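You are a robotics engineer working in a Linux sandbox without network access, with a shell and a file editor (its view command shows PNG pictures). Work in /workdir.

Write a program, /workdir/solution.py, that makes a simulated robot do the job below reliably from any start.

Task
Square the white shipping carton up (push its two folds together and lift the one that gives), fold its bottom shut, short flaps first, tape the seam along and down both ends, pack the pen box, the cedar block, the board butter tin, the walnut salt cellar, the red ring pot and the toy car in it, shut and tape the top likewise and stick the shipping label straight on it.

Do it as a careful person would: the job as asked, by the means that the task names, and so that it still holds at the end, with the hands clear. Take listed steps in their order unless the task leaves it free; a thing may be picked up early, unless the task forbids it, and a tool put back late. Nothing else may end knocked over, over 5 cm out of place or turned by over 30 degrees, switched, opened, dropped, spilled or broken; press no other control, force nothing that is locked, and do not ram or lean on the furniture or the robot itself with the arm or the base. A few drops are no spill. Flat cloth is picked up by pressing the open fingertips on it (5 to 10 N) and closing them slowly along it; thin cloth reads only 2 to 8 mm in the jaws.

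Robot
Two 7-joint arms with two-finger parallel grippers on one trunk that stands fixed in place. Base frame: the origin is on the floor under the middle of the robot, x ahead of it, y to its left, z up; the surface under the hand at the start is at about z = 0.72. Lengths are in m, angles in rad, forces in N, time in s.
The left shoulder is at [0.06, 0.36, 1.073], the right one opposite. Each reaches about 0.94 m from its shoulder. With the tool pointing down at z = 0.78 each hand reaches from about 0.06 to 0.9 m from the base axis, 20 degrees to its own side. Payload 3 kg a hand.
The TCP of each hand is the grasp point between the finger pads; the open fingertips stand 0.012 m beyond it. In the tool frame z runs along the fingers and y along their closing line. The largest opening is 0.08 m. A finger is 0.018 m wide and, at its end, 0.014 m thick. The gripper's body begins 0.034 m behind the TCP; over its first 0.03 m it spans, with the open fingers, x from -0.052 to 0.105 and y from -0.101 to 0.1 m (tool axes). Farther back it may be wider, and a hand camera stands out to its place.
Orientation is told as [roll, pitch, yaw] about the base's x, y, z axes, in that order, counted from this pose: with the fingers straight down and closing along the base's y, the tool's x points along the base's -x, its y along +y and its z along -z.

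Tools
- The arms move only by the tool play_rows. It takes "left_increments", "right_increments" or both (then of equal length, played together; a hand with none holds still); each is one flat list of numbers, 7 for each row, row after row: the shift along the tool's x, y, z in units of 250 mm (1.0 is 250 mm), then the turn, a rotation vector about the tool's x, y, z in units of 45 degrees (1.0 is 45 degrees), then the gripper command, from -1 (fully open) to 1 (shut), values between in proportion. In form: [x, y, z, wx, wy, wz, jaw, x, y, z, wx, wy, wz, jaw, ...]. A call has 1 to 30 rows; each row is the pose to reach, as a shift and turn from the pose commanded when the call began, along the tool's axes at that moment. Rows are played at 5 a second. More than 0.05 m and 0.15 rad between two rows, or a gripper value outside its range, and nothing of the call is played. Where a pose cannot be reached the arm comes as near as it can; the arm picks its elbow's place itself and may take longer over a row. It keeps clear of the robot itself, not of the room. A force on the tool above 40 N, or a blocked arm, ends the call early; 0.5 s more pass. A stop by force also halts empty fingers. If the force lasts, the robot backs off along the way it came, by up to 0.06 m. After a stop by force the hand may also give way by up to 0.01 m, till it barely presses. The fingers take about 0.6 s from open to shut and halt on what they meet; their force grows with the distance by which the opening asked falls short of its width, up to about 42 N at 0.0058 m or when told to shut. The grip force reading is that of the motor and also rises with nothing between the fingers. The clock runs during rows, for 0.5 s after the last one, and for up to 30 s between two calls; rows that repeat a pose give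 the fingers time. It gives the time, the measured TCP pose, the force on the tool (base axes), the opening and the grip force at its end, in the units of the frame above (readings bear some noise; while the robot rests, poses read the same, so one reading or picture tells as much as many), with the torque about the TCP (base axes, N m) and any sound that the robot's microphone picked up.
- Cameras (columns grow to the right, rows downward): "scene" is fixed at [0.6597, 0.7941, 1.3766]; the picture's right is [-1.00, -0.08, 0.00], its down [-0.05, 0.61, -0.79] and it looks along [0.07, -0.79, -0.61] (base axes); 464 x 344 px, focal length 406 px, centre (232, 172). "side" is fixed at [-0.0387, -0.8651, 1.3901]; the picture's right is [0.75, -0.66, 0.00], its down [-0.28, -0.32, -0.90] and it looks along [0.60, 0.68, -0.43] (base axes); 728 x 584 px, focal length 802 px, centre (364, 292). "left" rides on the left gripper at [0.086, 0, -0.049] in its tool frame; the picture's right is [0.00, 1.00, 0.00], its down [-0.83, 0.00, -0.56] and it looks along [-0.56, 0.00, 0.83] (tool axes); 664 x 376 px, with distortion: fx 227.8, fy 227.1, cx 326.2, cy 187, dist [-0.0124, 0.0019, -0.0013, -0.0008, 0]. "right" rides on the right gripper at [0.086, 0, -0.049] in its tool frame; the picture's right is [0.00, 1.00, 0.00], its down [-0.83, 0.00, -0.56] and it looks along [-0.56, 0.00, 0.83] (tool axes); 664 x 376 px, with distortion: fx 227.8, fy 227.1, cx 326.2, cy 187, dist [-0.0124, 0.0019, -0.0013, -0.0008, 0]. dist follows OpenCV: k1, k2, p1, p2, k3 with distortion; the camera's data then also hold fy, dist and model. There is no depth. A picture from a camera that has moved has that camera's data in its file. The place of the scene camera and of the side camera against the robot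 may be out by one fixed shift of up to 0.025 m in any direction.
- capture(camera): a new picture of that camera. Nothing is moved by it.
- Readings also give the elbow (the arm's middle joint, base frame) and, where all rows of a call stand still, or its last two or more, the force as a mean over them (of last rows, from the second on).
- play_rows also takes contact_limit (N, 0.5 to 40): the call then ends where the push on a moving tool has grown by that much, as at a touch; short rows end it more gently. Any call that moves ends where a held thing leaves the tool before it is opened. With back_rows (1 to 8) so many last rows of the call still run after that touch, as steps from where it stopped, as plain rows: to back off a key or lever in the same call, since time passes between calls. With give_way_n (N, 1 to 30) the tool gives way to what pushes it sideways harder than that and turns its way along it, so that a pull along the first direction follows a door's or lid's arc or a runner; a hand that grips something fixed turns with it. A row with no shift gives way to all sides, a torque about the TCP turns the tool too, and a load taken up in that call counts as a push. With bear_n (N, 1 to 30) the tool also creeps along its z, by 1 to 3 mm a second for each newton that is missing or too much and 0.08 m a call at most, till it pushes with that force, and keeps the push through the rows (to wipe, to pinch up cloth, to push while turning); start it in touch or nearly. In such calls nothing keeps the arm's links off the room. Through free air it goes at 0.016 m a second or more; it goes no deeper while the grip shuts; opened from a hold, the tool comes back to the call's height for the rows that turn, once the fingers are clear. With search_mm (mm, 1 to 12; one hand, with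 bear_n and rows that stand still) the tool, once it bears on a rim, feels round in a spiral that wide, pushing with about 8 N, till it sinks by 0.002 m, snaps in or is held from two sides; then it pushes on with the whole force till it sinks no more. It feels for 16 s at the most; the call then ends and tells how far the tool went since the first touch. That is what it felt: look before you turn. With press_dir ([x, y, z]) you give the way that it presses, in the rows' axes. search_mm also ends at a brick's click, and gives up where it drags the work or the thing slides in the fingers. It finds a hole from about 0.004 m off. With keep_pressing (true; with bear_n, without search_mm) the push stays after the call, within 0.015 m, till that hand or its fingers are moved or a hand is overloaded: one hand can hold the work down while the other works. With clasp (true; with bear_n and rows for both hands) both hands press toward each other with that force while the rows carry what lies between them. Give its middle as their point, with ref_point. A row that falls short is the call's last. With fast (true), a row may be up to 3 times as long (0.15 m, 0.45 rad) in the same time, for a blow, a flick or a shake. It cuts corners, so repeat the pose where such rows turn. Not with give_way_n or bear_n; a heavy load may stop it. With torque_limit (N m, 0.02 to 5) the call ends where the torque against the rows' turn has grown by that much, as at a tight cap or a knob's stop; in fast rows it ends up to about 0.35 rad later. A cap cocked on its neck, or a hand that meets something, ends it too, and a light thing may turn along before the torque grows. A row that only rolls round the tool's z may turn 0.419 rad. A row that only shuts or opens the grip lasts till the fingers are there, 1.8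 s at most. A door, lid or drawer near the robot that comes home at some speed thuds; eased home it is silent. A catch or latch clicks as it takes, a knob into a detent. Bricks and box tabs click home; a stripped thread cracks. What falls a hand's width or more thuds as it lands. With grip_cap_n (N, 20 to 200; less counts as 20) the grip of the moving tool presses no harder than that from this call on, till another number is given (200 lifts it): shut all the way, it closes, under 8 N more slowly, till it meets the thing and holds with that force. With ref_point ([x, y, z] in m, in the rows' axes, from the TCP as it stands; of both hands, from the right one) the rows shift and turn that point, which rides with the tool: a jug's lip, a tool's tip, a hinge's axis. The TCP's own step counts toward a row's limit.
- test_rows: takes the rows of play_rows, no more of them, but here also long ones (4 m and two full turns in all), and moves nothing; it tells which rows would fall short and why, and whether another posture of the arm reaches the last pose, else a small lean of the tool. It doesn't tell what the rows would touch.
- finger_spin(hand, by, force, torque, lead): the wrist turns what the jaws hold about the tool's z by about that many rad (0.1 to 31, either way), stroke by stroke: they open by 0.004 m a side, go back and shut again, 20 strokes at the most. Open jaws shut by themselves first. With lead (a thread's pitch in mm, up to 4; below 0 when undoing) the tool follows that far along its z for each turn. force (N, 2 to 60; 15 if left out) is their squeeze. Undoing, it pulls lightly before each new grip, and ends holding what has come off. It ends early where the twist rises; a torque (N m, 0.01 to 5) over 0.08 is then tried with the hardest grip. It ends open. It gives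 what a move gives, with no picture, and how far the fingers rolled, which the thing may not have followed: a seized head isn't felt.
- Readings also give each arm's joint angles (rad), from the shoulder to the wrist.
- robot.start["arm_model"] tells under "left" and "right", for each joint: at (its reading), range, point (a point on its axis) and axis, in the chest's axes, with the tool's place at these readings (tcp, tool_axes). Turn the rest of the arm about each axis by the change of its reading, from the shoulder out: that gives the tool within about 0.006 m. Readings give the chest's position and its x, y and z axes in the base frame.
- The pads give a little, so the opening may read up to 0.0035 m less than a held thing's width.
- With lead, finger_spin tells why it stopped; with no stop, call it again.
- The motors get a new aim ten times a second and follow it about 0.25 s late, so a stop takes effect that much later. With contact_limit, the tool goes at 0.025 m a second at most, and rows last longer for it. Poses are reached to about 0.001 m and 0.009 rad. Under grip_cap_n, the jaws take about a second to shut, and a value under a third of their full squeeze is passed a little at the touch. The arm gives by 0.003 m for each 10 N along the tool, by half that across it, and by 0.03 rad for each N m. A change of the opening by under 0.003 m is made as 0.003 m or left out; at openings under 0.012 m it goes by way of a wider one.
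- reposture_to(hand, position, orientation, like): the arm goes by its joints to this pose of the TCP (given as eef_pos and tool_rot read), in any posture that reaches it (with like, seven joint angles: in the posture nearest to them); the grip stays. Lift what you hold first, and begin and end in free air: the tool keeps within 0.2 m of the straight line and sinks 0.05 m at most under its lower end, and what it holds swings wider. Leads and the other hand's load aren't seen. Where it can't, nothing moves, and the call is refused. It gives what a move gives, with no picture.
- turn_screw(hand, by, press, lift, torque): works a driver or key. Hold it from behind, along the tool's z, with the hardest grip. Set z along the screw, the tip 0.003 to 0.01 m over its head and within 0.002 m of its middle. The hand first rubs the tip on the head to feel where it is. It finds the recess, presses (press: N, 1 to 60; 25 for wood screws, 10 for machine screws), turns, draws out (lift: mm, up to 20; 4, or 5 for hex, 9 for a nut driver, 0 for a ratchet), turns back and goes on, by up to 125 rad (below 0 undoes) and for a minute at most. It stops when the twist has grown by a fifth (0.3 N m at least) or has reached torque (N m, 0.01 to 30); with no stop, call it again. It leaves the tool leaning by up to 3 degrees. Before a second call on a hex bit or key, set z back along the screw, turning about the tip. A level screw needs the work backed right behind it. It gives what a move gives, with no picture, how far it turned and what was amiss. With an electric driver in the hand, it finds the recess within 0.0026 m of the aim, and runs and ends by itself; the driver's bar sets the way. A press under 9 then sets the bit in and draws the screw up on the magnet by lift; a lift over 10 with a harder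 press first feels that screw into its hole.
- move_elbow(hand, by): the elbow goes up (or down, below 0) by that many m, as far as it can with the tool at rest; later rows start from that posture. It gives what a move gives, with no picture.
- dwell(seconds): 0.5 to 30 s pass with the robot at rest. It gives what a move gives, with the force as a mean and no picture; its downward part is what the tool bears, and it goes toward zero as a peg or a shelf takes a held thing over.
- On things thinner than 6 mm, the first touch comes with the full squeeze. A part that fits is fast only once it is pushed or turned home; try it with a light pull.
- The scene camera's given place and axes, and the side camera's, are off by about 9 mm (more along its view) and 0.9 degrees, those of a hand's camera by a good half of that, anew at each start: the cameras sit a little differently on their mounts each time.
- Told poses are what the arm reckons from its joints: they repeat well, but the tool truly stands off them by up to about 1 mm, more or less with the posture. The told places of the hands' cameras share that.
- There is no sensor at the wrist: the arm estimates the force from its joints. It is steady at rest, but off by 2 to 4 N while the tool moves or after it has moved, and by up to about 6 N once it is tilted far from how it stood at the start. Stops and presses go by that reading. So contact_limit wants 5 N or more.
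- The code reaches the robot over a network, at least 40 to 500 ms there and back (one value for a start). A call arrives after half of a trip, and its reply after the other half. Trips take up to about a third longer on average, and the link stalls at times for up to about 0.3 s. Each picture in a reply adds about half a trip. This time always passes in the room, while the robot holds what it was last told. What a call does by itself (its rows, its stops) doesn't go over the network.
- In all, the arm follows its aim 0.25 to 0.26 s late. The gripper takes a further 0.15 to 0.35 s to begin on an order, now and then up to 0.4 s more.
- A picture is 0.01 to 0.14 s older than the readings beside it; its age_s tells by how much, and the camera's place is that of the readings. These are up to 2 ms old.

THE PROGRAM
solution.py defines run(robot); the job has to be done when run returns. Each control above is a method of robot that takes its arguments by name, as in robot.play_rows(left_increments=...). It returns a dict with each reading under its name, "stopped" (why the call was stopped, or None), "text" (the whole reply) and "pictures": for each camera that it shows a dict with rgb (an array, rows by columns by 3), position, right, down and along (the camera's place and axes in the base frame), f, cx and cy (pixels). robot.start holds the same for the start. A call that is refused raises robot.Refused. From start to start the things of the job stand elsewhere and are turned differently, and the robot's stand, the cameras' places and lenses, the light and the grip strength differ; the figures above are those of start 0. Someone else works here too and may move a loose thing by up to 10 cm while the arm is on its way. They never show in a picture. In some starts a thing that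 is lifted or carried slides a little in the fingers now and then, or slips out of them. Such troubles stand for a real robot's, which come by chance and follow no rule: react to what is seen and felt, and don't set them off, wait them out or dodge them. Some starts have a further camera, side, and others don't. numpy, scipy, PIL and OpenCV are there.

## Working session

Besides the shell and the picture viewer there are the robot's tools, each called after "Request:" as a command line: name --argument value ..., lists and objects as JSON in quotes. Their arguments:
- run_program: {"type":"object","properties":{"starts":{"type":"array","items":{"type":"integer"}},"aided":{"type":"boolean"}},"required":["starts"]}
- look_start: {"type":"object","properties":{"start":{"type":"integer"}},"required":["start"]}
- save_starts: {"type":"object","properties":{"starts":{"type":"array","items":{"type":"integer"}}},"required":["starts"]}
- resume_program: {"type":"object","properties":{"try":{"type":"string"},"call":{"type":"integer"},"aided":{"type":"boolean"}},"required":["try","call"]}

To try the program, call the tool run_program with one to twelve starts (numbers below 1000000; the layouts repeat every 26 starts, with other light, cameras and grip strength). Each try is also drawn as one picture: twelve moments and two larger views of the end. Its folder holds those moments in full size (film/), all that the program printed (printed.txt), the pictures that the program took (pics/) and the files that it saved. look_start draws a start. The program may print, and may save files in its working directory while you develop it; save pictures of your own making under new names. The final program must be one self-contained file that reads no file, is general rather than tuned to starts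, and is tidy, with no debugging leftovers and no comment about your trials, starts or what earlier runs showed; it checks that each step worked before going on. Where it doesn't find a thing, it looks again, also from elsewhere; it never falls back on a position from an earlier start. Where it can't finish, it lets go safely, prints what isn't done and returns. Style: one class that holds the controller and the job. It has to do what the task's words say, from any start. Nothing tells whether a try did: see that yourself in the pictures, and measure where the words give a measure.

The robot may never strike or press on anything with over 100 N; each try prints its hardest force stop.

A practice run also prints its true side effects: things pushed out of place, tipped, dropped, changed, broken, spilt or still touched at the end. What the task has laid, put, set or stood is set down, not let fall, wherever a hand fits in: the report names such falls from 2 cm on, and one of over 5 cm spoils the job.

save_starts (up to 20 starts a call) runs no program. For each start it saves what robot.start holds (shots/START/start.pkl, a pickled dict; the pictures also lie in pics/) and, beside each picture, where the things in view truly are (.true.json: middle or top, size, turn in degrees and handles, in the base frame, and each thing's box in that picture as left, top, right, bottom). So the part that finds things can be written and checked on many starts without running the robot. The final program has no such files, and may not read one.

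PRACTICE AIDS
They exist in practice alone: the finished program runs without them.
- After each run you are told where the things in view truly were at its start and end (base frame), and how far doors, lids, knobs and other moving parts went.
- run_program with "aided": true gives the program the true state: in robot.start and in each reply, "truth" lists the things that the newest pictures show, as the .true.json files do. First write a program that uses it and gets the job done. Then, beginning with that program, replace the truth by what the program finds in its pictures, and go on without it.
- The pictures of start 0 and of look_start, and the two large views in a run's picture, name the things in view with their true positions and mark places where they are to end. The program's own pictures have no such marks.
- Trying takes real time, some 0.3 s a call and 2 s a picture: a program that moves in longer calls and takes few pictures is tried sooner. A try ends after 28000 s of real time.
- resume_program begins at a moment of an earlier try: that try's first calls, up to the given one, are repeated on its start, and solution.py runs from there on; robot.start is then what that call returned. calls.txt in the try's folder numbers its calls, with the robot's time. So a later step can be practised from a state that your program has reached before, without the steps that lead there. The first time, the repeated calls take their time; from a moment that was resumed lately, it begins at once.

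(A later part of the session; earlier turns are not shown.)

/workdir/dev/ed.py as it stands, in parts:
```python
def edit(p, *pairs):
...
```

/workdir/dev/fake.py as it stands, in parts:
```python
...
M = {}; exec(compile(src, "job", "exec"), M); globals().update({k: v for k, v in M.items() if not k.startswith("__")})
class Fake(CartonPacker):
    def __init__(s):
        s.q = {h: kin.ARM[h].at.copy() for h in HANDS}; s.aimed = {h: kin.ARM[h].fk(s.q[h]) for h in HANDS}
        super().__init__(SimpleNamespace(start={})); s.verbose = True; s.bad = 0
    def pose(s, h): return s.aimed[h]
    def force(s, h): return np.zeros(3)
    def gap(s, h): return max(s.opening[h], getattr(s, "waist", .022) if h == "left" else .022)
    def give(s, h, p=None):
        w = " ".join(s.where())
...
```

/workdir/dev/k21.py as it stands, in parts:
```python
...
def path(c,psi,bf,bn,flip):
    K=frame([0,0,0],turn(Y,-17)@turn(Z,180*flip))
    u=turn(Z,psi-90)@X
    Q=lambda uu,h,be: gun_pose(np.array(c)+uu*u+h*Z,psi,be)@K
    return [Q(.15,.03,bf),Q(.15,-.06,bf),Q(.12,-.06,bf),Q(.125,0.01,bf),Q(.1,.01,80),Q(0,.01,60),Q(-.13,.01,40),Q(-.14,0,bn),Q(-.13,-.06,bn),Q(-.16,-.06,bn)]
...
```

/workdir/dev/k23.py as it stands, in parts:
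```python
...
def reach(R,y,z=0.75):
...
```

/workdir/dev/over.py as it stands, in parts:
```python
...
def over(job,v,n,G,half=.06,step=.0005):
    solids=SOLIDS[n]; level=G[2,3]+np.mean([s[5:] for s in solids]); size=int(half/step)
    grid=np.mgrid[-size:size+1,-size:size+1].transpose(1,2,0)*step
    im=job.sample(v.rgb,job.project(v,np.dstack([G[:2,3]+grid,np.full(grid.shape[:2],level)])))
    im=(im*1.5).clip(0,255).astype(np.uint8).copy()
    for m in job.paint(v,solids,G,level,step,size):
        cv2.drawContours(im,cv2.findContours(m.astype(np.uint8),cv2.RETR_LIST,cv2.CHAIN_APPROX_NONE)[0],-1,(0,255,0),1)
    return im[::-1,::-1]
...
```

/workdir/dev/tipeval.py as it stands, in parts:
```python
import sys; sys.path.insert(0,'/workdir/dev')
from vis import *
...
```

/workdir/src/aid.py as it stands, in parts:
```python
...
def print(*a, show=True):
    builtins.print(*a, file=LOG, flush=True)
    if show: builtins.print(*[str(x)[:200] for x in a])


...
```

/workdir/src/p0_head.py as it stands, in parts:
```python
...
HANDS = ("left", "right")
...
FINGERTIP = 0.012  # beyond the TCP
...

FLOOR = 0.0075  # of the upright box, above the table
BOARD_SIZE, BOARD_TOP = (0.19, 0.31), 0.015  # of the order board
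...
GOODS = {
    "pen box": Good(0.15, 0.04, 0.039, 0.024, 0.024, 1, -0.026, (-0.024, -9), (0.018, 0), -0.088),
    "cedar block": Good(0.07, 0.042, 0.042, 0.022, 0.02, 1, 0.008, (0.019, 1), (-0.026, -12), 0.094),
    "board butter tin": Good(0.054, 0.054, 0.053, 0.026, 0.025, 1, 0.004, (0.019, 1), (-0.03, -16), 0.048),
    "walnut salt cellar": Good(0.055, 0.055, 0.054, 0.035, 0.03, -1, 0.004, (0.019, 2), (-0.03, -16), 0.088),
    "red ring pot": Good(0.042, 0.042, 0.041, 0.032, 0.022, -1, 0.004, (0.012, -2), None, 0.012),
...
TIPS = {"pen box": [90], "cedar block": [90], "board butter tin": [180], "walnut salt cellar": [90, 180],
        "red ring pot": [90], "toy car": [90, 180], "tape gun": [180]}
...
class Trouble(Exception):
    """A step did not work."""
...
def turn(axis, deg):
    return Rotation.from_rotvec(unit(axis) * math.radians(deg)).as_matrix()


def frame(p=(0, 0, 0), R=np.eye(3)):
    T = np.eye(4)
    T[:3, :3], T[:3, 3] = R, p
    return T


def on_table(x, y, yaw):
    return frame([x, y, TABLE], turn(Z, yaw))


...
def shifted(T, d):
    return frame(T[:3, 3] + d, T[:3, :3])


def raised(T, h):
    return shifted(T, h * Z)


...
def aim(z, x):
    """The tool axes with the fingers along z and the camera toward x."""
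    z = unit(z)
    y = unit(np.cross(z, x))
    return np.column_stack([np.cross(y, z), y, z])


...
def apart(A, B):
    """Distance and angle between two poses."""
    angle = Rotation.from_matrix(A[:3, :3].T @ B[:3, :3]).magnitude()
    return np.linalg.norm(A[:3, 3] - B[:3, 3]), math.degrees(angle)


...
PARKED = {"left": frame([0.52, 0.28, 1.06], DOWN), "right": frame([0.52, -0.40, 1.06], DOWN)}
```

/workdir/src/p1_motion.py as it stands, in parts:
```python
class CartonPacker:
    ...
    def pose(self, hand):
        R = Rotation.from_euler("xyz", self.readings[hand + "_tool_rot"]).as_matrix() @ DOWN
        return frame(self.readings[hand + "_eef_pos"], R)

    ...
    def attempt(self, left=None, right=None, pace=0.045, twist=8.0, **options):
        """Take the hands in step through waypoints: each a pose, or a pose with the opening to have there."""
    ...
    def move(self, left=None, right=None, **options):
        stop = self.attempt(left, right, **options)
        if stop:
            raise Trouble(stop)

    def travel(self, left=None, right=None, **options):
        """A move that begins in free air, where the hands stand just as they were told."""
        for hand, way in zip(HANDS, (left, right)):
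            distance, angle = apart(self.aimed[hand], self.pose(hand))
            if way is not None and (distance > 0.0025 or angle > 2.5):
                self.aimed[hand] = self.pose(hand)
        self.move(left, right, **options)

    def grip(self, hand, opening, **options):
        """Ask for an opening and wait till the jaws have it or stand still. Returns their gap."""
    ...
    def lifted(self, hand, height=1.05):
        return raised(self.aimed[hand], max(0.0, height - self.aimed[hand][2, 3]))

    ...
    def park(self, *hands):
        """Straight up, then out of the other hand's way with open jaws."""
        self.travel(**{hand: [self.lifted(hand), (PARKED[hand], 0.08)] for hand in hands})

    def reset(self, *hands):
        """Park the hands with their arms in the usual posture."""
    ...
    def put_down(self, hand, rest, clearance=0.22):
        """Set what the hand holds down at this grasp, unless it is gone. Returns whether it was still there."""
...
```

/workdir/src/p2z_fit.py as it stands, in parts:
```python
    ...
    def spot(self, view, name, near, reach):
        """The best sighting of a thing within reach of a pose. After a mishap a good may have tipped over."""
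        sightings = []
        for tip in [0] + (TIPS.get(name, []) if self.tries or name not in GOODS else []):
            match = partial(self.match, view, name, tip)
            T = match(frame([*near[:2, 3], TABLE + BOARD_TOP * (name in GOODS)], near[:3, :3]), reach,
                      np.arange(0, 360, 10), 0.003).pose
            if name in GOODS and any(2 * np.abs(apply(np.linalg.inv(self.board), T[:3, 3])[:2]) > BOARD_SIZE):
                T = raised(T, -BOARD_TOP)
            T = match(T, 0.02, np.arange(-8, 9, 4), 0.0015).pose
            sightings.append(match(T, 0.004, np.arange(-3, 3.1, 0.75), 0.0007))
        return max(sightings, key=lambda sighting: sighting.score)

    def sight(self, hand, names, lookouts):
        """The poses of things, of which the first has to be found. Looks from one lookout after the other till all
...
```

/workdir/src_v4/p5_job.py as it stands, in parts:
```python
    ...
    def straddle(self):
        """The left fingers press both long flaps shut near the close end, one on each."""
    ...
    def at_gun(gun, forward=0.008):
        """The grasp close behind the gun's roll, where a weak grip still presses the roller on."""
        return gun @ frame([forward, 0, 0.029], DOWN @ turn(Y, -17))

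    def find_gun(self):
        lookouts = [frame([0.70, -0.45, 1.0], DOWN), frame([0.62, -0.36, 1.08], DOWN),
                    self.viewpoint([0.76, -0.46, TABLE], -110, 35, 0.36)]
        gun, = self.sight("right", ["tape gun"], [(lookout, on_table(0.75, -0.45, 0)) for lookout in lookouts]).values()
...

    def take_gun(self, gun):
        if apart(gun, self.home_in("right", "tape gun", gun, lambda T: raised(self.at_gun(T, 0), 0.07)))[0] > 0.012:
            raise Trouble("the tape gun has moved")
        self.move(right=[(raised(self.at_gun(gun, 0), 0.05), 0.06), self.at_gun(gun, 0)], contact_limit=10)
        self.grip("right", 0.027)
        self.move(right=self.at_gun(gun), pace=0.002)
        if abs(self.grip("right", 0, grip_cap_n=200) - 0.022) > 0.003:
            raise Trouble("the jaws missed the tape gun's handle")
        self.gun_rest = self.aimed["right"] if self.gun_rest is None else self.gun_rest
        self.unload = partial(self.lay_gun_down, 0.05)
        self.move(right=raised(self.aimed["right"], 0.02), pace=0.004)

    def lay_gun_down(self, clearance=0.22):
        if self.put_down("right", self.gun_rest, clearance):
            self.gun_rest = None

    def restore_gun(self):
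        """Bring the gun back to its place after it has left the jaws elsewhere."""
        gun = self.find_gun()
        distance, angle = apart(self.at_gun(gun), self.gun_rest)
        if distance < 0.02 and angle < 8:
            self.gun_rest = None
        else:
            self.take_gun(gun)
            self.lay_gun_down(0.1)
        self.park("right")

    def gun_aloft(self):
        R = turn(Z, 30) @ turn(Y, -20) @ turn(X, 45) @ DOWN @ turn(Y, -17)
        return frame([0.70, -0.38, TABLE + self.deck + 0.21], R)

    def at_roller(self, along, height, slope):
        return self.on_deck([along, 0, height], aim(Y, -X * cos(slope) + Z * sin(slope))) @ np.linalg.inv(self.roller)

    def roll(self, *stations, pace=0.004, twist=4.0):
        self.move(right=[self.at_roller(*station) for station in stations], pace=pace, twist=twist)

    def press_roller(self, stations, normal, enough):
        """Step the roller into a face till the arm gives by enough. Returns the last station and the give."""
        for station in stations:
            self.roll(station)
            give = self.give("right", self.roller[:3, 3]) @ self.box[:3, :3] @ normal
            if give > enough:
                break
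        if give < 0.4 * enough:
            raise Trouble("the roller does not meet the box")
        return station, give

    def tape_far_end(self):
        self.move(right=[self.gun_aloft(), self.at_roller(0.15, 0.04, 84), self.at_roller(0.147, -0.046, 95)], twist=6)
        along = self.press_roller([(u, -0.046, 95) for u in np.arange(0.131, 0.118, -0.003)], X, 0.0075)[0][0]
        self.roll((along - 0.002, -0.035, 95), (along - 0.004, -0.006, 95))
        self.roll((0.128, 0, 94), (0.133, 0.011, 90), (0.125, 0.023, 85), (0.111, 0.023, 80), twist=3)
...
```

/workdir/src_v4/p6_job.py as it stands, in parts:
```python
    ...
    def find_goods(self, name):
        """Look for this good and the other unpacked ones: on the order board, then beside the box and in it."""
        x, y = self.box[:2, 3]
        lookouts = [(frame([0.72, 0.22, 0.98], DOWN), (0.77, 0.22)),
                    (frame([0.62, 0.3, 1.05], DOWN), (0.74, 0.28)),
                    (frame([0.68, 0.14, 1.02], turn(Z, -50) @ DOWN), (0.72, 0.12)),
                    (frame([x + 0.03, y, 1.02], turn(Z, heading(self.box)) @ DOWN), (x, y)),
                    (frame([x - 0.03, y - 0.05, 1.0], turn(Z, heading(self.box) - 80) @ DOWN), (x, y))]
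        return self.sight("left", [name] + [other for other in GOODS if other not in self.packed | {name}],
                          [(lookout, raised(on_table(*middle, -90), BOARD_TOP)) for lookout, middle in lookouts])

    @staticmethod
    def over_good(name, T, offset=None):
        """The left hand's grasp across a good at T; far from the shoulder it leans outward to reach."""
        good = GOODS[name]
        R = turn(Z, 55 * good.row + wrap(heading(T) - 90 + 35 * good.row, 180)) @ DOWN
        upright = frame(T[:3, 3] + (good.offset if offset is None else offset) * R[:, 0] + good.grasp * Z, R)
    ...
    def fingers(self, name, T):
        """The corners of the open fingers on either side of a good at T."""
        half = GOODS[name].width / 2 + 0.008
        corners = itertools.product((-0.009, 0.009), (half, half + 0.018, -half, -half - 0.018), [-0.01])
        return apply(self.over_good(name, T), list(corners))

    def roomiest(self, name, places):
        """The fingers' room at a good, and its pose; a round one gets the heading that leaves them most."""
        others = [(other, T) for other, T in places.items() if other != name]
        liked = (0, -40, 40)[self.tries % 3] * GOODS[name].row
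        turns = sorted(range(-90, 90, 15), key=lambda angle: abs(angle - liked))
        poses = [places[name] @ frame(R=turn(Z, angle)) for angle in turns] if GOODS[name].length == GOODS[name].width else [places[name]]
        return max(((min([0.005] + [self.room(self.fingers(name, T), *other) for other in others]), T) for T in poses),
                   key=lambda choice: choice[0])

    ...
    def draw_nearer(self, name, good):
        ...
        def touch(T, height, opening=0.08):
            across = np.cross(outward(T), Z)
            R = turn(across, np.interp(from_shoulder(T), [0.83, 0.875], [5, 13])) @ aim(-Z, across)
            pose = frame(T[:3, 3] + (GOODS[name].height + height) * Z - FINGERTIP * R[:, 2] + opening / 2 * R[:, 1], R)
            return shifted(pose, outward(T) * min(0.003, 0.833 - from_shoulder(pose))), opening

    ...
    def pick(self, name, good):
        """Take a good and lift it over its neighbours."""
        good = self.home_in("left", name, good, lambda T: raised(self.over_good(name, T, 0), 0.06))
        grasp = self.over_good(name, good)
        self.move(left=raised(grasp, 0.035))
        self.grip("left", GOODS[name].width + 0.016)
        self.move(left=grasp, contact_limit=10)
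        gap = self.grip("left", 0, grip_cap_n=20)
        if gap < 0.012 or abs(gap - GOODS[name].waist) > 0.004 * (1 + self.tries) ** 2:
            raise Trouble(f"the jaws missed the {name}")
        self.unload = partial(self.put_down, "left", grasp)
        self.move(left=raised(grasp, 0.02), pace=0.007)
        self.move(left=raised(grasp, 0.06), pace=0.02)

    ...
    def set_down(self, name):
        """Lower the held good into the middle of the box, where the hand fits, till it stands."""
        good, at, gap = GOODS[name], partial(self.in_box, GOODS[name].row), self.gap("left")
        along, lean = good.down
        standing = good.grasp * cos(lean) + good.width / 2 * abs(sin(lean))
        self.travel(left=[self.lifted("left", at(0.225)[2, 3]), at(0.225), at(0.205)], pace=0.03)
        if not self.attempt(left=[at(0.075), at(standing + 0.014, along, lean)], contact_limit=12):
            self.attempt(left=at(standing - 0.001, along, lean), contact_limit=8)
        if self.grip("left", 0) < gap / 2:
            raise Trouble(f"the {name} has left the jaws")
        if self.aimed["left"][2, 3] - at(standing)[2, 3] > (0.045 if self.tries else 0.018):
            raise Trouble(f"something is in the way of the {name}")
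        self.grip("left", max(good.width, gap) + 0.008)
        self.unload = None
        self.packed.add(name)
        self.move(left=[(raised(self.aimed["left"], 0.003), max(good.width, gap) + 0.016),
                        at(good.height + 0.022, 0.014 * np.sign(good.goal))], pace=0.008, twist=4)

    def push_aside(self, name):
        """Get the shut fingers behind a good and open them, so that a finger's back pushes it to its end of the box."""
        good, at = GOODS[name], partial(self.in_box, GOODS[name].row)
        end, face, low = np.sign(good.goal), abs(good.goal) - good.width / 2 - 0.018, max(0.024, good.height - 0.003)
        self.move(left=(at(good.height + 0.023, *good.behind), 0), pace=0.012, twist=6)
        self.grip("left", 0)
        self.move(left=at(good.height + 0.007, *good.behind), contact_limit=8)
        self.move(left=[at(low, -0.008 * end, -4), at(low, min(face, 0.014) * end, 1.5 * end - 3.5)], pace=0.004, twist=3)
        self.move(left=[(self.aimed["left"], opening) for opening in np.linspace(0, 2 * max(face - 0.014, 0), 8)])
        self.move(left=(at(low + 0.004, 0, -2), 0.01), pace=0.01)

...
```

```bash
cd /workdir; cat src/p3_job.py src/p4_job.py
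```

```text
    # ------------------------------------------------------------------ squaring the carton up

    @staticmethod
    def at_left_fold(flat, push, lean=0.0):
        return flat @ frame([0, 0.129 - push, 0.0135], turn(X, lean) @ aim(-Z, Y))

    @staticmethod
    def at_right_fold(flat, angle, push):
        y = -0.129 - 0.17 * cos(angle) - BOARD * min(1, 1.2 * sin(angle)) + push
        z = max(0.0135, 0.0045 + 0.17 * sin(angle) - np.interp(angle, [80, 100], [0, 0.004]))
        return flat @ frame([0, y, z], aim(-Z, Y))

    def push_folds(self):
        """Slide the flat carton to a clear place, push its folds together and lift the right one."""
        goal = on_table(0.68, -0.055, 0)
        self.travel(raised(self.at_left_fold(self.tube, 0), 0.22), raised(self.at_right_fold(self.tube, 0, 0), 0.22))
        self.see_tube(self.look(*HANDS))
        flat = self.tube
        left, right = self.at_left_fold(flat, -0.006, 12), self.at_right_fold(flat, 0, -0.008)
        self.travel([(raised(left, 0.1), 0.04), raised(left, 0.03)], [(raised(right, 0.1), 0.04), raised(right, 0.03)])
        self.move(left, right, contact_limit=12)
        way = [blend(flat, goal, t) for t in np.linspace(0, 1, 6)]
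        self.move([self.at_left_fold(at, 0.007, 12) for at in way],
                  [self.at_right_fold(at, 0, 0.007) for at in way], pace=0.006, twist=2)
        self.tube = goal
        if (self.give("left") - self.give("right"))[1] < 0.004:
            raise Trouble("the folds are not between the hands")
        self.move(self.at_left_fold(goal, 0.014), self.at_right_fold(goal, 0, 0.014), pace=0.003, twist=3)
        arc = [(angle, np.interp(angle, [8, 25], [0.014, 0.003])) for angle in (6, 10, 15, 20, 25, 33, 42, 50)]
        self.move([self.at_left_fold(goal, push) for _, push in arc],
                  [self.at_right_fold(goal, angle, push) for angle, push in arc], pace=0.008)
        self.move(right=[self.at_right_fold(goal, angle, 0.003) for angle in (40, 30, 20)]
                  + [self.at_right_fold(goal, 8, -0.006)], pace=0.015)
        self.move(left=self.at_left_fold(goal, -0.005), pace=0.005)
        self.shear = 10

    def break_creases(self):
        """Pin the lowest flap down and fold the tube well past square, so that it stays open."""
        tube, start, level = self.tube, self.shear, aim([cos(12), 0, -sin(12)], Z)

        def pin(x, z):
            return tube @ frame([x, -0.065, z], level)

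        def arc(first, last, count):
            return [self.at_right_fold(tube, angle, 0.002) for angle in np.linspace(first, last, count)]

        self.travel(right=PARKED["right"])
        self.reposture("left", frame([0.50, 0.1, 0.95], level), "hold flap")
        near = self.at_right_fold(tube, start, -0.008)
        self.travel([(pin(-0.21, 0.21), 0), pin(-0.19, 0.1), pin(-0.17, 0.018)],
                    [(raised(near, 0.22), 0.04), raised(near, 0.15), raised(near, 0.03)])
        self.move([pin(-0.133, 0.018), pin(-0.133, 0.0095)], near, pace=0.008)
        self.move(right=arc(start, 125, 29), pace=0.02)
        self.attempt(right=arc(126, 135, 10), contact_limit=10)
        self.move(right=arc(128, 75, 11) + [self.at_right_fold(tube, 55, -0.005)], pace=0.03)
        self.shear = 74
        self.move([pin(-0.133, 0.025), pin(-0.2, 0.04)], raised(self.aimed["right"], 0.05), pace=0.02)
        self.travel([pin(-0.22, 0.21), frame([0.46, 0.14, 1.0], level)], [self.lifted("right"), PARKED["right"]])
        self.reset("left")

    @staticmethod
    def clasp(middle, half, roll, droop):
        """Both hands on either side of a frame's origin, fingertips that far out along its y."""
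        reach = half + FINGERTIP * cos(droop) + 0.007 * abs(sin(droop))
        return {hand: middle @ frame(side * reach * Y, turn(Y, roll) @ aim(-side * Y, Z) @ turn(Y, -droop))
                for hand, side in SIDE.items()}

    def close_clasp(self, poses):
        self.move(**poses, pace=0.005)
        if sum(self.give(hand) @ poses[hand][:3, 2] for hand in HANDS) > -0.004:
            raise Trouble("the carton is not between the hands")

    def move_clasped(self, stations, **options):
        self.move(**{hand: [station[hand] for station in stations] for hand in HANDS}, **options)

    def stand_up(self):
        """Clasp the end walls and stand the tube on its top flaps."""
        held = self.tube @ frame([0, -0.13 * cos(self.shear) / sin(self.shear), 0.13])
        self.park(*HANDS)
        for hand in HANDS:
            self.reposture(hand, self.clasp(shifted(held, [-0.04, 0, 0.12]), 0.19, -35, 13)[hand], "clasp")
        self.travel(**{hand: (T, 0.05) for hand, T in self.clasp(held, 0.15, -35, 13).items()})
        self.close_clasp(self.clasp(held, 0.118, -35, 13))
        x, y = WORKPLACE[:2]
        stations = [self.clasp(raised(held, 0.06), 0.118, -35, 13)]
        stations += [self.clasp(frame([x + 0.043 * sin(a), y, 0.9 + 0.043 * cos(a)]), 0.118, a - 35, 13)
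                     for a in range(0, 91, 10)]
        self.move_clasped(stations, pace=0.02, twist=6)
        self.box = on_table(x, y, -90)
        down = frame([x + 0.043, y, TABLE + 0.136])
        self.move(**self.clasp(down, 0.118, 55, 13), pace=0.008)
        self.move(**self.clasp(down, 0.15, 55, 13), pace=0.01)
        self.travel(**self.clasp(raised(down, 0.2), 0.2, 0, 30))
        self.reset(*HANDS)

    # ------------------------------------------------------------------ moving the box

    def stands_at(self, place):
        distance, angle = apart(self.box, on_table(*place))
        return distance < 0.015 and angle < 4

    def place_box(self, place):
        self.park(*HANDS)
        (self.drag_box if abs(self.flaps[0, -1]) < 15 else self.slide_box)(on_table(*place))

    def drag_box(self, goal):
        """Pinch the open box's right flap and lead the box over the table."""
        pinch = frame([0, 0.068 * sin(self.flaps[0, -1]) - HALF_WIDTH, self.deck + 0.068], aim(-Z, -X))
        self.travel(right=[self.lifted("right"), (raised(self.box @ pinch, 0.075), 0.04)])
        self.move(right=self.box @ pinch, contact_limit=10)
        self.grip("right", 0, grip_cap_n=20)
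        self.move(right=[blend(self.box, goal, t) @ pinch for t in np.linspace(0, 1, 9)], pace=0.015, twist=4.5)
        self.box = goal
        self.grip("right", 0.04)

    def slide_box(self, goal):
        """Clasp the side walls and slide the box over the table."""
        def held(box, half, lift=0.0):
            return self.clasp(raised(box, min(self.deck - 0.022, 0.14) + lift), half, 0, 13)

        for hand in HANDS:
            self.reposture(hand, held(self.box, 0.16, 0.2)[hand], "clasp")
        self.travel(**{hand: (T, 0.07) for hand, T in held(self.box, 0.115).items()})
        self.close_clasp(held(self.box, 0.084))
        self.move_clasped([held(blend(self.box, goal, t), 0.084) for t in np.linspace(0, 1, 5)], pace=0.01, twist=3)
        self.box = goal
        self.move(**held(goal, 0.115), pace=0.01)
        self.travel(**held(goal, 0.16, 0.2))
        self.reset(*HANDS)

    def turn_over(self):
        """Clasp the side walls and turn the box onto its taped bottom."""
        def held(box, height, roll, half=0.084):
            return self.clasp(raised(box, height), half, roll, 13 * cos(roll))

        if not self.stands_at(WORKPLACE):
            return self.place_box(WORKPLACE)
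        goal = on_table(*WORKPLACE)
        self.park(*HANDS)
        for hand in HANDS:
            self.reposture(hand, held(self.box, 0.28, -180, 0.15)[hand], "turn over")
        self.travel(**{hand: (T, 0.07) for hand, T in held(self.box, 0.115, -180, 0.11).items()})
        self.close_clasp(held(self.box, 0.115, -180))
        self.move_clasped([held(self.box, 0.19, roll) for roll in range(-180, 1, 10)], pace=0.02, twist=6)
        self.box, self.deck, self.flaps, self.strips = goal, UPRIGHT, dict.fromkeys(FLAPS, 0), 0
        self.move_clasped([held(goal, 0.19, 0), held(goal, 0.088, 0)], pace=0.015)
        self.move(**held(goal, 0.079, 0), pace=0.003)
        self.move(**held(goal, 0.079, 0, 0.12), pace=0.01)
        self.travel(**held(goal, 0.28, 0, 0.16))
        self.reset(*HANDS)

    # ------------------------------------------------------------------ flaps

    def on_deck(self, p, R=np.eye(3)):
        """A pose given in the box's axes, from the middle of its upper opening."""
        return self.box @ frame(np.asarray(p) + self.deck * Z, R)

    def midway(self):
        """Where the middle between the long flaps' edges lies across the box."""
        return np.clip(FLAP * (sin(self.flaps[0, -1]) - sin(self.flaps[0, 1])) / 2, -0.003, 0.003)

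    def at_short_flap(self, end, angle, press=0.004):
        """The shut fingertips ride on a short flap without sliding: on its edge, and past level on their corner."""
        inward = -end * X
        along, outward = inward * sin(angle) + Z * cos(angle), Z * sin(angle) - inward * cos(angle)
        if angle <= 90:
            tip = FLAP * along - 0.005 * inward - np.interp(angle, [40, 70], [press, 0]) * along
        else:
            tip = (FLAP - 0.019) * along + 0.014 * inward
        hinge = [end * HALF_LENGTH, 0.026 + self.midway(), SHORT_HINGE - LONG_HINGE]
        return self.on_deck(hinge + tip + 0.002 * outward * sin(angle) + FINGERTIP * Z, aim(-Z, -Y))

    def fold_short_flap(self, end):
        """Fold a short flap well into the box, so that it springs back only part of the way."""
        start = self.flaps[end, 0]
        first = self.at_short_flap(end, start)
        over = TABLE + self.deck + FLAP + 0.045
        self.park("left")
        self.travel(right=[(raised(first, over - first[2, 3]), 0), raised(first, 0.012)])
        self.grip("right", 0)
        self.move(right=first, pace=0.005)
        self.move(right=[self.at_short_flap(end, angle) for angle in np.linspace(start, 125, 26)], contact_limit=16)
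        self.flaps[end, 0] = 65
        self.move(right=[self.at_short_flap(end, angle, 0) for angle in np.linspace(125, 65, 7)], pace=0.03)

    def at_long_flap(self, side, angle, press=0.004):
        """The fingertips on the edge of a long flap, leaning in from its side."""
        inward = -side * Y
        along, outward = inward * sin(angle) + Z * cos(angle), Z * sin(angle) - inward * cos(angle)
        R = turn(X, -side * 30) @ aim(-Z, side * Y)
        tip = side * HALF_WIDTH * Y + (FLAP - np.interp(angle, [45, 80], [press, 0])) * along + 0.002 * outward
        if angle >= 60:
            tip -= 0.008 * (along + R[:, 0])
        return self.on_deck(tip - FINGERTIP * R[:, 2], R)

    def long_arc(self, side, start, end, press=0.004):
        return [self.at_long_flap(side, angle, press) for angle in np.linspace(start, end, int(abs(end - start) / 5) + 2)]

    def fold_right_flap(self):
        """The left hand keeps the short flaps down until the right long flap covers them."""
        holder = self.on_deck([0, 0.044, 0.009], aim(-Z, Y))
        first, across = self.at_long_flap(-1, self.flaps[0, -1]), self.box[:3, 1]
        self.travel([(raised(holder, 0.12), 0.08), raised(holder, 0.05)],
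                    [(raised(first, 0.06), 0.06), raised(first, 0.015)])
        self.move(left=holder, contact_limit=14)
        self.move(right=first, pace=0.005)
        self.move(right=self.long_arc(-1, self.flaps[0, -1], 40), pace=0.02)
        self.move(left=[shifted(holder, 0.11 * Z + 0.01 * across), shifted(holder, 0.13 * Z + 0.1 * across)], pace=0.02)
        self.move(right=self.long_arc(-1, 40, 92), pace=0.02)
        self.flaps.update({(0, -1): 42, (1, 0): 87, (-1, 0): 87})
        self.move(right=self.long_arc(-1, 90, 40, 0)[::2]
                  + [raised(self.at_long_flap(-1, 40), 0.03), shifted(first, 0.05 * Z - 0.1 * across)], pace=0.02)

    def fold_left_flap(self):
        first = self.at_long_flap(1, self.flaps[0, 1])
        self.travel(left=[(raised(first, 0.06), 0.06), raised(first, 0.01)], right=PARKED["right"])
        self.move(left=first, pace=0.005)
        self.move(left=self.long_arc(1, self.flaps[0, 1], 92), pace=0.02)
        self.flaps[0, 1] = 42
        self.move(left=self.long_arc(1, 90, 40, 0)[::2] + [raised(self.at_long_flap(1, 40), 0.05)], pace=0.02)
```

```bash
cd /workdir; cat > /tmp/e.py <<'EOF'
import sys; sys.path.insert(0,'/workdir/dev')
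from ed import edit
edit("p6_job.py",
('''        return self.sight("left", [name] + [other for other in GOODS if other not in self.packed | {name}],
                          [(lookout, raised(on_table(*middle, -90), BOARD_TOP)) for lookout, middle in lookouts])

    @staticmethod
    def over_good(name, T, offset=None):
        """The left hand's grasp across a good at T; far from the shoulder it leans outward to reach."""
        good = GOODS[name]
''','''        lookouts = [(lookout, on_table(*middle, -90)) for lookout, middle in lookouts]
        if self.board is None or self.tries:
            self.board, = self.sight("left", ["order board"], lookouts[1::-1]).values()
        return self.sight("left", [name] + [other for other in GOODS if other not in self.packed | {name}], lookouts)

    def measures(self, name):
        """Those of a good as it was last seen: on its side it is as wide as it was high."""
        good = GOODS[name]
        if self.tips[name] != 90:
            return good
        return good._replace(width=good.height, waist=good.height, height=good.width, grasp=0.55 * good.width)

    def over_good(self, name, T, offset=None):
        """The left hand's grasp across a good at T; far from the shoulder it leans outward to reach."""
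        good = self.measures(name)
'''),
('''    @staticmethod
    def room(points, name, T):
        """How far the nearest of these points lies beside a good at T."""
        good, local = GOODS[name], np''','''    def room(self, points, name, T):
        """How far the nearest of these points lies beside a good at T."""
        good, local = self.measures(name), np'''),
("half = GOODS[name].width / 2 + 0.008","half = self.measures(name).width / 2 + 0.008"),
(('''        others = [(other, T) for other, T in places.items() if other != name]''','''        return max(((min([0.005]'''),
'''        good, others = self.measures(name), [(other, T) for other, T in places.items() if other != name]
        liked = (0, -40, 40)[self.tries % 3] * good.row
        turns = sorted(range(-90, 90, 15), key=lambda angle: abs(angle - liked)) if good.length == good.width else [0]
        poses = [places[name] @ frame(R=turn(Z, angle)) for angle in turns]
'''),
("pose = frame(T[:3, 3] + (GOODS[name].height + height) * Z - FINGERTIP * R[:, 2] + opening / 2 * R[:, 1], R)",
 "tip = T[:3, 3] + (self.measures(name).height + height) * Z\n            pose = frame(tip - FINGERTIP * R[:, 2] + opening / 2 * R[:, 1], R)"),
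(('''        grasp = self.over_good(name, good)
''','''            raise Trouble(f"the jaws missed the {name}")'''),
'''        grasp, measures = self.over_good(name, good), self.measures(name)
        self.move(left=raised(grasp, 0.035))
        self.grip("left", measures.width + 0.016)
        if self.attempt(left=grasp, contact_limit=10):
            if apart(self.aimed["left"], grasp)[0] > 0.01:
                raise Trouble(f"the fingers do not get round the {name}")
            grasp = raised(self.aimed["left"], 0.002)
            self.move(left=grasp)
        gap = self.grip("left", 0, grip_cap_n=20)
        if gap < 0.012 or abs(gap - measures.waist) > 0.004 * (1 + self.tries) ** 2:
'''),
("good, at, gap = GOODS[name], partial","good, at, gap = self.measures(name), partial"),
("good, at = GOODS[name], partial","good, at = self.measures(name), partial"),
)
edit("p2z_fit.py",
('''        """The best sighting of a thing within reach of a pose. After a mishap a good may have tipped over."""
        sightings = []
        for tip in [0] + (TIPS.get(name, []) if self.tries or name not in GOODS else []):''',
'''        """The best sighting of a thing within reach of a pose. After a mishap it may have tipped over."""
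        sightings, mishap = [], self.tries if name in GOODS else self.gun_rest is not None
        for tip in [0] + (TIPS.get(name, []) if mishap else []):'''))
edit("p5_job.py",
(('''        self.move(right=[(raised(self.at_gun(gun, 0), 0.05), 0.06)''','''        self.grip("right", 0.027)'''),
'''        if self.tips["tape gun"]:  # its plate is uppermost and leaves the fingers less room
            gun = gun @ frame([-0.019, 0, -0.003])
        self.move(right=[(raised(self.at_gun(gun, 0), 0.05), 0.06), self.at_gun(gun, 0)], contact_limit=10)
'''),
(('''    def lay_gun_down(''','''    def gun_aloft'''),
'''    def lay_gun_down(self, clearance=0.22):
        if self.put_down("right", self.gun_rest, clearance) and not self.tips["tape gun"]:
            self.gun_rest = None

    def turn_gun_over(self):
        """The right hand lets the gun hang nose down; the left takes its handle's end, turns it and hands it back."""
        hanging = frame([0.585, -0.25, 0.94], turn(Z, HANDOVER) @ aim(-Y, -Z))
        tail = [hanging @ frame([-0.112, 0, 0.024], turn(X, angle) @ aim(X, -Z)) for angle in (0, 90, 180)]
        first, second = self.at_gun(hanging, -0.011), self.at_gun(hanging @ frame(-0.004 * Z), -0.003)
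        self.move(right=[self.lifted("right", 0.98), shifted(first, 0.04 * Z + 0.08 * hanging[:3, 2]), first], pace=0.02, twist=5)
        self.travel(left=[self.lifted("left", 1.12), (raised(tail[0], 0.05), 0.05)])
        self.move(left=tail[0], contact_limit=10)
        if abs(self.grip("left", 0, grip_cap_n=200) - 0.022) > 0.004:
            raise Trouble("the left jaws missed the tape gun's handle")
        self.grip("right", 0.05)
        self.move(right=shifted(first, 0.12 * hanging[:3, 2]), pace=0.02)
        self.move(left=tail[1:], twist=5)
        self.tips["tape gun"] = 0
        self.move(right=shifted(second, 0.04 * hanging[:3, 2]))
        self.attempt(right=second, contact_limit=8)
        self.grip("right", 0)
        self.grip("left", 0.05)
        self.move(left=[raised(tail[2], 0.05), raised(tail[1], 0.08) ], pace=0.02)
        self.park("left")
        self.move(right=shifted(second, 0.04 * Z + 0.08 * hanging[:3, 2]), pace=0.02)

    def restore_gun(self):
        """Bring the gun back to its place after it has left the jaws elsewhere."""
        self.park("left")
        gun = self.find_gun()
        distance, angle = apart(self.at_gun(gun), self.gun_rest)
        if distance < 0.02 and angle < 8 and not self.tips["tape gun"]:
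            self.gun_rest = None
        else:
            self.take_gun(gun)
            if self.tips["tape gun"]:
                self.turn_gun_over()
            self.lay_gun_down(0.1)
        self.reset(*HANDS)

'''),
('''        self.travel(right=PARKED["right"])
        self.straddle()''','''        if self.gun_rest is not None:
            self.restore_gun()
        self.travel(right=PARKED["right"])
        self.straddle()'''))
edit("p0_head.py",("FLOOR = 0.0075","HANDOVER = 0\nFLOOR = 0.0075"))
EOF
python3 /tmp/e.py; cat dev/kin.py | head -60
```

```text
import pickle, numpy as np, math
from scipy.spatial.transform import Rotation as Rot
from base import *
S=pickle.load(open('/workdir/shots/9/start.pkl','rb'))
AM=S['arm_model']; CH=np.array([0,0,1.073])
def rod(a,t):
    K=np.array([[0,-a[2],a[1]],[a[2],0,-a[0]],[-a[1],a[0],0]])
    return np.eye(3)+math.sin(t)*K+(1-math.cos(t))*K@K
class Arm:
    def __init__(s,h):
        m=AM[h]; s.h=h
        s.at=np.array(m['at']); s.lo,s.hi=np.array(m['range']).T
        s.pt=np.array(m['point'])+CH; s.ax=np.array([unit(a) for a in m['axis']])
        s.T0=frame(np.array(m['tcp'])+CH,Rot.from_matrix(np.array(m['tool_axes']).T).as_matrix())
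    def fk(s,q,full=False):
        R=np.eye(3); p=np.zeros(3); P=[];A=[]
        for i in range(7):
            P.append(R@s.pt[i]+p); A.append(R@s.ax[i])
            Ri=rod(s.ax[i],q[i]-s.at[i]); p=p+R@(s.pt[i]-Ri@s.pt[i]); R=R@Ri
        T=frame(p,R)@s.T0
        return (T,np.array(P),np.array(A)) if full else T
    def ik(s,T,q=None,it=150,margin=0.03):
        q=np.array(s.at if q is None else q,float)
        for k in range(it):
            F,P,A=s.fk(q,True)
            e=np.r_[T[:3,3]-F[:3,3],0.3*Rot.from_matrix(T[:3,:3]@F[:3,:3].T).as_rotvec()]
            if np.linalg.norm(e)<3e-4 and k>8: break
            J=np.vstack([np.cross(A,F[:3,3]-P).T,0.3*A.T])
            Ji=J.T@np.linalg.inv(J@J.T+1e-3*np.eye(6)*min(1,np.linalg.norm(e)*10+0.01))
            mid=(s.lo+s.hi)/2; u=(q-mid)/((s.hi-s.lo)/2)
            d=Ji@e+(np.eye(7)-Ji@J)@(-0.15*u**5)*(k<it*0.6)
            d*=min(1,0.25/np.abs(d).max())
            q=np.clip(q+d,s.lo+margin,s.hi-margin)
        F=s.fk(q); return q,apart(F,T)
    def best(s,T,n=12,seed=0):
        r=np.random.default_rng(seed); out=[]
        for k in range(n):
            q,(d,a)=s.ik(T,s.at if k==0 else np.clip(s.at+r.normal(0,0.9,7),s.lo,s.hi))
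            if d<0.002 and a<0.02: out.append((min((q-s.lo).min(),(s.hi-q).min()),q))
        return sorted(out,key=lambda x:np.linalg.norm(x[1]-s.at))
    def track(s,Ts,q=None):
        q=np.array(s.at if q is None else q); A=s.fk(q); res=[]
        for T in Ts:
            d,a=apart(A,T); n=max(1,math.ceil(max(d/0.05,a/0.2))); worst=0
            for i in range(n):
                q,(d,a)=s.ik(blend(A,T,(i+1)/n),q,it=40); worst=max(worst,d+0.1*a)
            res.append((q.copy(),worst)); A=T
        return res
L,R_=Arm('left'),Arm('right'); ARM={'left':L,'right':R_}
if __name__=='__main__':
    print(R_.fk([-0.147, 0.74, -0.12, 1.344, 0.035, 1.255, -0.262]).round(3))
    head=np.array([0.62+0.032,-0.25+0.176,0.95])
    for T in [cam_pose(head+[-0.015,0.02,0.13],head+[-0.01,0,0],-Y),cam_pose(head+[-0.015,0.08,0.10],head+[-0.01,0,0],Y),cam_pose(head+[-0.015,0.08,0.10],head+[-0.01,0,0],-Y)]:
        print(T.round(2), L.track([T]))
```

```bash
cd /workdir; cat > dev/hand.py <<'EOF'
import sys; sys.path.insert(0,'/workdir/dev')
import fake
from fake import *
import kin
for pos,ho in [((0.585,-0.25,0.94),0),((0.57,-0.25,0.94),0),((0.57,-0.25,0.94),30),((0.57,-0.25,0.94),-30),((0.57,-0.25,0.94),-50),((0.45,-0.171,0.98),0),((0.5,-0.25,0.96),-20)]:
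    print("==",pos,ho)
    src=fake.src.replace("HANDOVER = 0",f"HANDOVER = {ho}").replace("[0.585, -0.25, 0.94]",str(list(pos)))
    M={}; exec(compile(src,"job","exec"),M)
    f=Fake(); f.reset(*HANDS); f.gun_rest=f.at_gun(on_table(.737,-.467,0))
    f.travel(right=raised(f.at_gun(on_table(.63,-.54,70)),.02))
    M["CartonPacker"].turn_gun_over(f)
    f.lay_gun_down(.1)
EOF
python3 dev/hand.py 2>&1 | cut -c1-200
```

```text
== (0.585, -0.25, 0.94) 0
SHORT left 0.047 [ 0.585 -0.274  1.102] [ 0.86  1.07  0.1   0.35 -0.09  1.66 -0.68] ['turn_gun_over:1037']
SHORT left 0.041 [ 0.585 -0.274  1.077] [ 0.87  1.1   0.05  0.35 -0.05  1.64 -0.68] ['turn_gun_over:1038']
SHORT left 0.035 [ 0.585 -0.274  1.052] [ 0.88  1.14  0.02  0.35 -0.01  1.62 -0.69] ['turn_gun_over:1039', 'grip:296']
SHORT left 0.035 [ 0.585 -0.274  1.052] [ 0.88  1.14  0.01  0.35 -0.01  1.62 -0.69] ['turn_gun_over:1039', 'grip:296']
SHORT left 0.048 [ 0.585 -0.274  1.052] [ 0.81  1.15  0.32  0.35 -0.29  1.62 -3.62] ['turn_gun_over:1043']
SHORT left 0.048 [ 0.585 -0.274  1.052] [ 0.81  1.15  0.36  0.35 -0.33  1.62 -3.62] ['turn_gun_over:1048', 'grip:296']
SHORT left 0.058 [ 0.585 -0.274  1.102] [ 0.8   1.08  0.36  0.35 -0.32  1.67 -3.62] ['turn_gun_over:1049']
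SHORT left 0.176 [0.52 0.28 1.06] [-1.11  1.7   2.14  2.28 -1.45  2.09 -3.62] ['turn_gun_over:1050', 'park:317']
== (0.57, -0.25, 0.94) 0
SHORT left 0.04 [ 0.57  -0.274  1.102] [ 0.88  1.09  0.09  0.31 -0.08  1.69 -0.67] ['turn_gun_over:1037']
SHORT left 0.034 [ 0.57  -0.274  1.077] [ 0.89  1.12  0.04  0.31 -0.04  1.67 -0.67] ['turn_gun_over:1038']
SHORT left 0.028 [ 0.57  -0.274  1.052] [ 0.89  1.15  0.01  0.31 -0.01  1.65 -0.68] ['turn_gun_over:1039', 'grip:296']
SHORT left 0.028 [ 0.57  -0.274  1.052] [ 0.89  1.15  0.01  0.31 -0.    1.65 -0.68] ['turn_gun_over:1039', 'grip:296']
SHORT left 0.04 [ 0.57  -0.274  1.052] [ 0.83  1.16  0.33  0.31 -0.31  1.65 -3.62] ['turn_gun_over:1043']
SHORT left 0.04 [ 0.57  -0.274  1.052] [ 0.83  1.16  0.37  0.31 -0.34  1.65 -3.62] ['turn_gun_over:1048', 'grip:296']
SHORT left 0.051 [ 0.57  -0.274  1.102] [ 0.83  1.1   0.35  0.31 -0.32  1.7  -3.62] ['turn_gun_over:1049']
SHORT left 1.14 [0.52 0.28 1.06] [ 2.27  1.7   0.05  0.13 -1.52  1.87 -3.62] ['turn_gun_over:1050', 'park:317']
== (0.57, -0.25, 0.94) 30
SHORT left 0.042 [ 0.582 -0.271  1.102] [ 0.86  1.04  0.08  0.4  -0.07  1.65 -0.16] ['turn_gun_over:1037']
SHORT left 0.036 [ 0.582 -0.271  1.077] [ 0.87  1.08  0.03  0.4  -0.03  1.63 -0.16] ['turn_gun_over:1038']
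SHORT left 0.031 [ 0.582 -0.271  1.052] [ 0.88  1.11  0.01  0.4  -0.01  1.6  -0.17] ['turn_gun_over:1039', 'grip:296']
SHORT left 0.031 [ 0.582 -0.271  1.052] [ 0.88  1.11  0.    0.4  -0.    1.6  -0.17] ['turn_gun_over:1039', 'grip:296']
SHORT left 0.031 [ 0.582 -0.271  1.052] [ 0.88  1.11  0.01  0.4  -0.01  1.6  -1.56] ['turn_gun_over:1043']
SHORT left 0.031 [ 0.582 -0.271  1.052] [ 0.87  1.11  0.06  0.4  -0.05  1.6  -3.3 ] ['turn_gun_over:1048', 'grip:296']
SHORT left 0.05 [ 0.582 -0.271  1.132] [ 0.88  1.01 -0.    0.4   0.    1.67 -1.74] ['turn_gun_over:1049']
SHORT left 0.471 [ 0.559 -0.068  1.105] [ 0.69  1.7  -0.02  0.13  0.06  2.78 -0.9 ] ['turn_gun_over:1050', 'park:317']
== (0.57, -0.25, 0.94) -30
SHORT right 0.217 [ 0.556 -0.275  0.951] [-1.54 -1.7   1.77  2.75  2.83  2.24 -3.62] ['turn_gun_over:1036']
SHORT left 0.032 [ 0.558 -0.271  1.102] [ 0.87  0.9   0.07  0.65 -0.06  1.56 -1.17] ['turn_gun_over:1037']
SHORT left 0.026 [ 0.558 -0.271  1.077] [ 0.89  0.93  0.03  0.65 -0.03  1.53 -1.18] ['turn_gun_over:1038']
SHORT left 0.021 [ 0.558 -0.271  1.052] [ 0.9   0.96  0.01  0.65 -0.01  1.51 -1.19] ['turn_gun_over:1039', 'grip:296']
SHORT left 0.021 [ 0.558 -0.271  1.052] [ 0.9   0.96  0.01  0.65 -0.    1.51 -1.19] ['turn_gun_over:1039', 'grip:296']
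SHORT right 0.217 [ 0.556 -0.275  0.951] [-1.54 -1.7   1.77  2.75  2.83  2.24 -3.62] ['turn_gun_over:1041', 'grip:296']
SHORT right 0.218 [ 0.546 -0.292  0.951] [-1.59 -1.7   1.77  2.77  2.83  2.32 -3.62] ['turn_gun_over:1042']
SHORT left 0.066 [ 0.558 -0.271  1.052] [ 0.59  1.27  1.43  0.5  -1.3   1.73 -3.62] ['turn_gun_over:1043']
SHORT right 0.223 [ 0.538 -0.306  0.943] [-1.62 -1.7   1.79  2.78  2.83  2.37 -3.62] ['turn_gun_over:1045']
SHORT right 0.223 [ 0.558 -0.272  0.943] [-1.51 -1.7   1.79  2.75  2.83  2.2  -3.62] ['turn_gun_over:1046']
SHORT right 0.224 [ 0.558 -0.272  0.943] [-1.51 -1.7   1.79  2.75  2.83  2.2  -3.62] ['turn_gun_over:1047', 'grip:296']
SHORT right 0.224 [ 0.558 -0.272  0.943] [-1.51 -1.7   1.79  2.75  2.83  2.2  -3.62] ['turn_gun_over:1047', 'grip:296']
SHORT left 0.066 [ 0.558 -0.271  1.052] [ 0.59  1.28  1.48  0.5  -1.35  1.74 -3.62] ['turn_gun_over:1048', 'grip:296']
SHORT left 0.076 [ 0.558 -0.271  1.102] [ 0.6   1.22  1.49  0.48 -1.33  1.79 -3.62] ['turn_gun_over:1049']
SHORT left 1.139 [0.52 0.28 1.06] [ 2.27  1.7   0.05  0.13 -1.52  1.87 -3.62] ['turn_gun_over:1050', 'park:317']
SHORT right 0.218 [ 0.55  -0.286  0.951] [-1.57 -1.7   1.77  2.76  2.83  2.28 -3.62] ['turn_gun_over:1051']
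SHORT right 0.186 [ 0.518 -0.341  0.983] [-1.85 -1.7   1.66  2.77  2.83  2.62 -3.62] ['lay_gun_down:1028', 'put_down:333', 'grip:296']
SHORT right 0.876 [ 0.745 -0.467  0.796] [-2.83 -1.7   0.19  1.97  2.83  3.07 -3.62] ['lay_gun_down:1028', 'put_down:336']
== (0.57, -0.25, 0.94) -50
SHORT right 0.268 [ 0.487 -0.32   0.991] [-0.97 -1.7   1.93  3.01  2.83  1.73 -3.62] ['turn_gun_over:1036']
SHORT left 0.025 [ 0.552 -0.265  1.102] [ 0.87  0.92  0.1   0.6  -0.08  1.6  -1.52] ['turn_gun_over:1037']
SHORT left 0.019 [ 0.552 -0.265  1.077] [ 0.89  0.96  0.05  0.6  -0.04  1.57 -1.53] ['turn_gun_over:1038']
SHORT left 0.013 [ 0.552 -0.265  1.052] [ 0.9   0.99  0.02  0.6  -0.01  1.55 -1.54] ['turn_gun_over:1039', 'grip:296']
SHORT left 0.013 [ 0.552 -0.265  1.052] [ 0.9   0.99  0.01  0.6  -0.01  1.55 -1.54] ['turn_gun_over:1039', 'grip:296']
SHORT right 0.252 [ 0.548 -0.269  0.951] [-0.97 -1.7   1.99  2.9   2.83  1.48 -3.62] ['turn_gun_over:1041', 'grip:296']
SHORT right 0.375 [ 0.487 -0.32   0.951] [-0.36 -1.7   2.66  3.01  2.83  1.21 -3.62] ['turn_gun_over:1042']
SHORT left 0.093 [ 0.552 -0.265  1.052] [ 0.54  1.32  1.63  0.59 -1.47  1.78 -3.62] ['turn_gun_over:1043']
SHORT right 0.415 [ 0.52  -0.292  0.943] [-0.2  -1.7   2.83  3.01  2.83  1.17 -3.62] ['turn_gun_over:1045']
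SHORT right 0.27 [ 0.551 -0.266  0.943] [-0.9  -1.7   2.05  2.91  2.83  1.44 -3.62] ['turn_gun_over:1046']
SHORT right 0.256 [ 0.551 -0.266  0.943] [-0.96 -1.7   2.02  2.89  2.83  1.46 -3.62] ['turn_gun_over:1047', 'grip:296']
SHORT right 0.256 [ 0.551 -0.266  0.943] [-0.96 -1.7   2.02  2.89  2.83  1.46 -3.62] ['turn_gun_over:1047', 'grip:296']
SHORT left 0.093 [ 0.552 -0.265  1.052] [ 0.54  1.32  1.63  0.59 -1.48  1.79 -3.62] ['turn_gun_over:1048', 'grip:296']
SHORT left 0.104 [ 0.552 -0.265  1.102] [ 0.57  1.26  1.64  0.52 -1.46  1.83 -3.62] ['turn_gun_over:1049']
SHORT left 0.176 [0.52 0.28 1.06] [-1.11  1.7   2.14  2.29 -1.45  2.09 -3.62] ['turn_gun_over:1050', 'park:317']
SHORT right 0.282 [ 0.49  -0.317  0.983] [-0.89 -1.7   2.    3.01  2.83  1.65 -3.62] ['turn_gun_over:1051']
SHORT right 0.28 [ 0.49  -0.317  0.983] [-0.9  -1.7   2.    3.01  2.83  1.65 -3.62] ['lay_gun_down:1028', 'put_down:333', 'grip:296']
SHORT right 0.761 [ 0.732 -0.46   0.856] [-2.83 -1.7   0.56  2.05  2.83  3.09 -3.62] ['lay_gun_down:1028', 'put_down:336']
== (0.45, -0.171, 0.98) 0
SHORT left 0.176 [0.52 0.28 1.06] [-1.11  1.7   2.14  2.28 -1.45  2.09 -3.62] ['turn_gun_over:1050', 'park:317']
== (0.5, -0.25, 0.96) -20
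SHORT left 0.007 [ 0.492 -0.273  1.122] [ 0.9   0.87  0.19  0.63 -0.14  1.64 -0.91] ['turn_gun_over:1037']
SHORT left 0.017 [ 0.492 -0.273  1.072] [ 0.5   1.25  1.56  0.75 -1.34  1.8  -3.62] ['turn_gun_over:1043']
SHORT left 0.017 [ 0.492 -0.273  1.072] [ 0.5   1.26  1.59  0.75 -1.37  1.81 -3.62] ['turn_gun_over:1048', 'grip:296']
SHORT left 0.03 [ 0.492 -0.273  1.122] [ 0.64  1.19  1.56  0.51 -1.37  1.88 -3.62] ['turn_gun_over:1049']
SHORT left 0.176 [0.52 0.28 1.06] [-1.11  1.7   2.14  2.28 -1.45  2.09 -3.62] ['turn_gun_over:1050', 'park:317']
```

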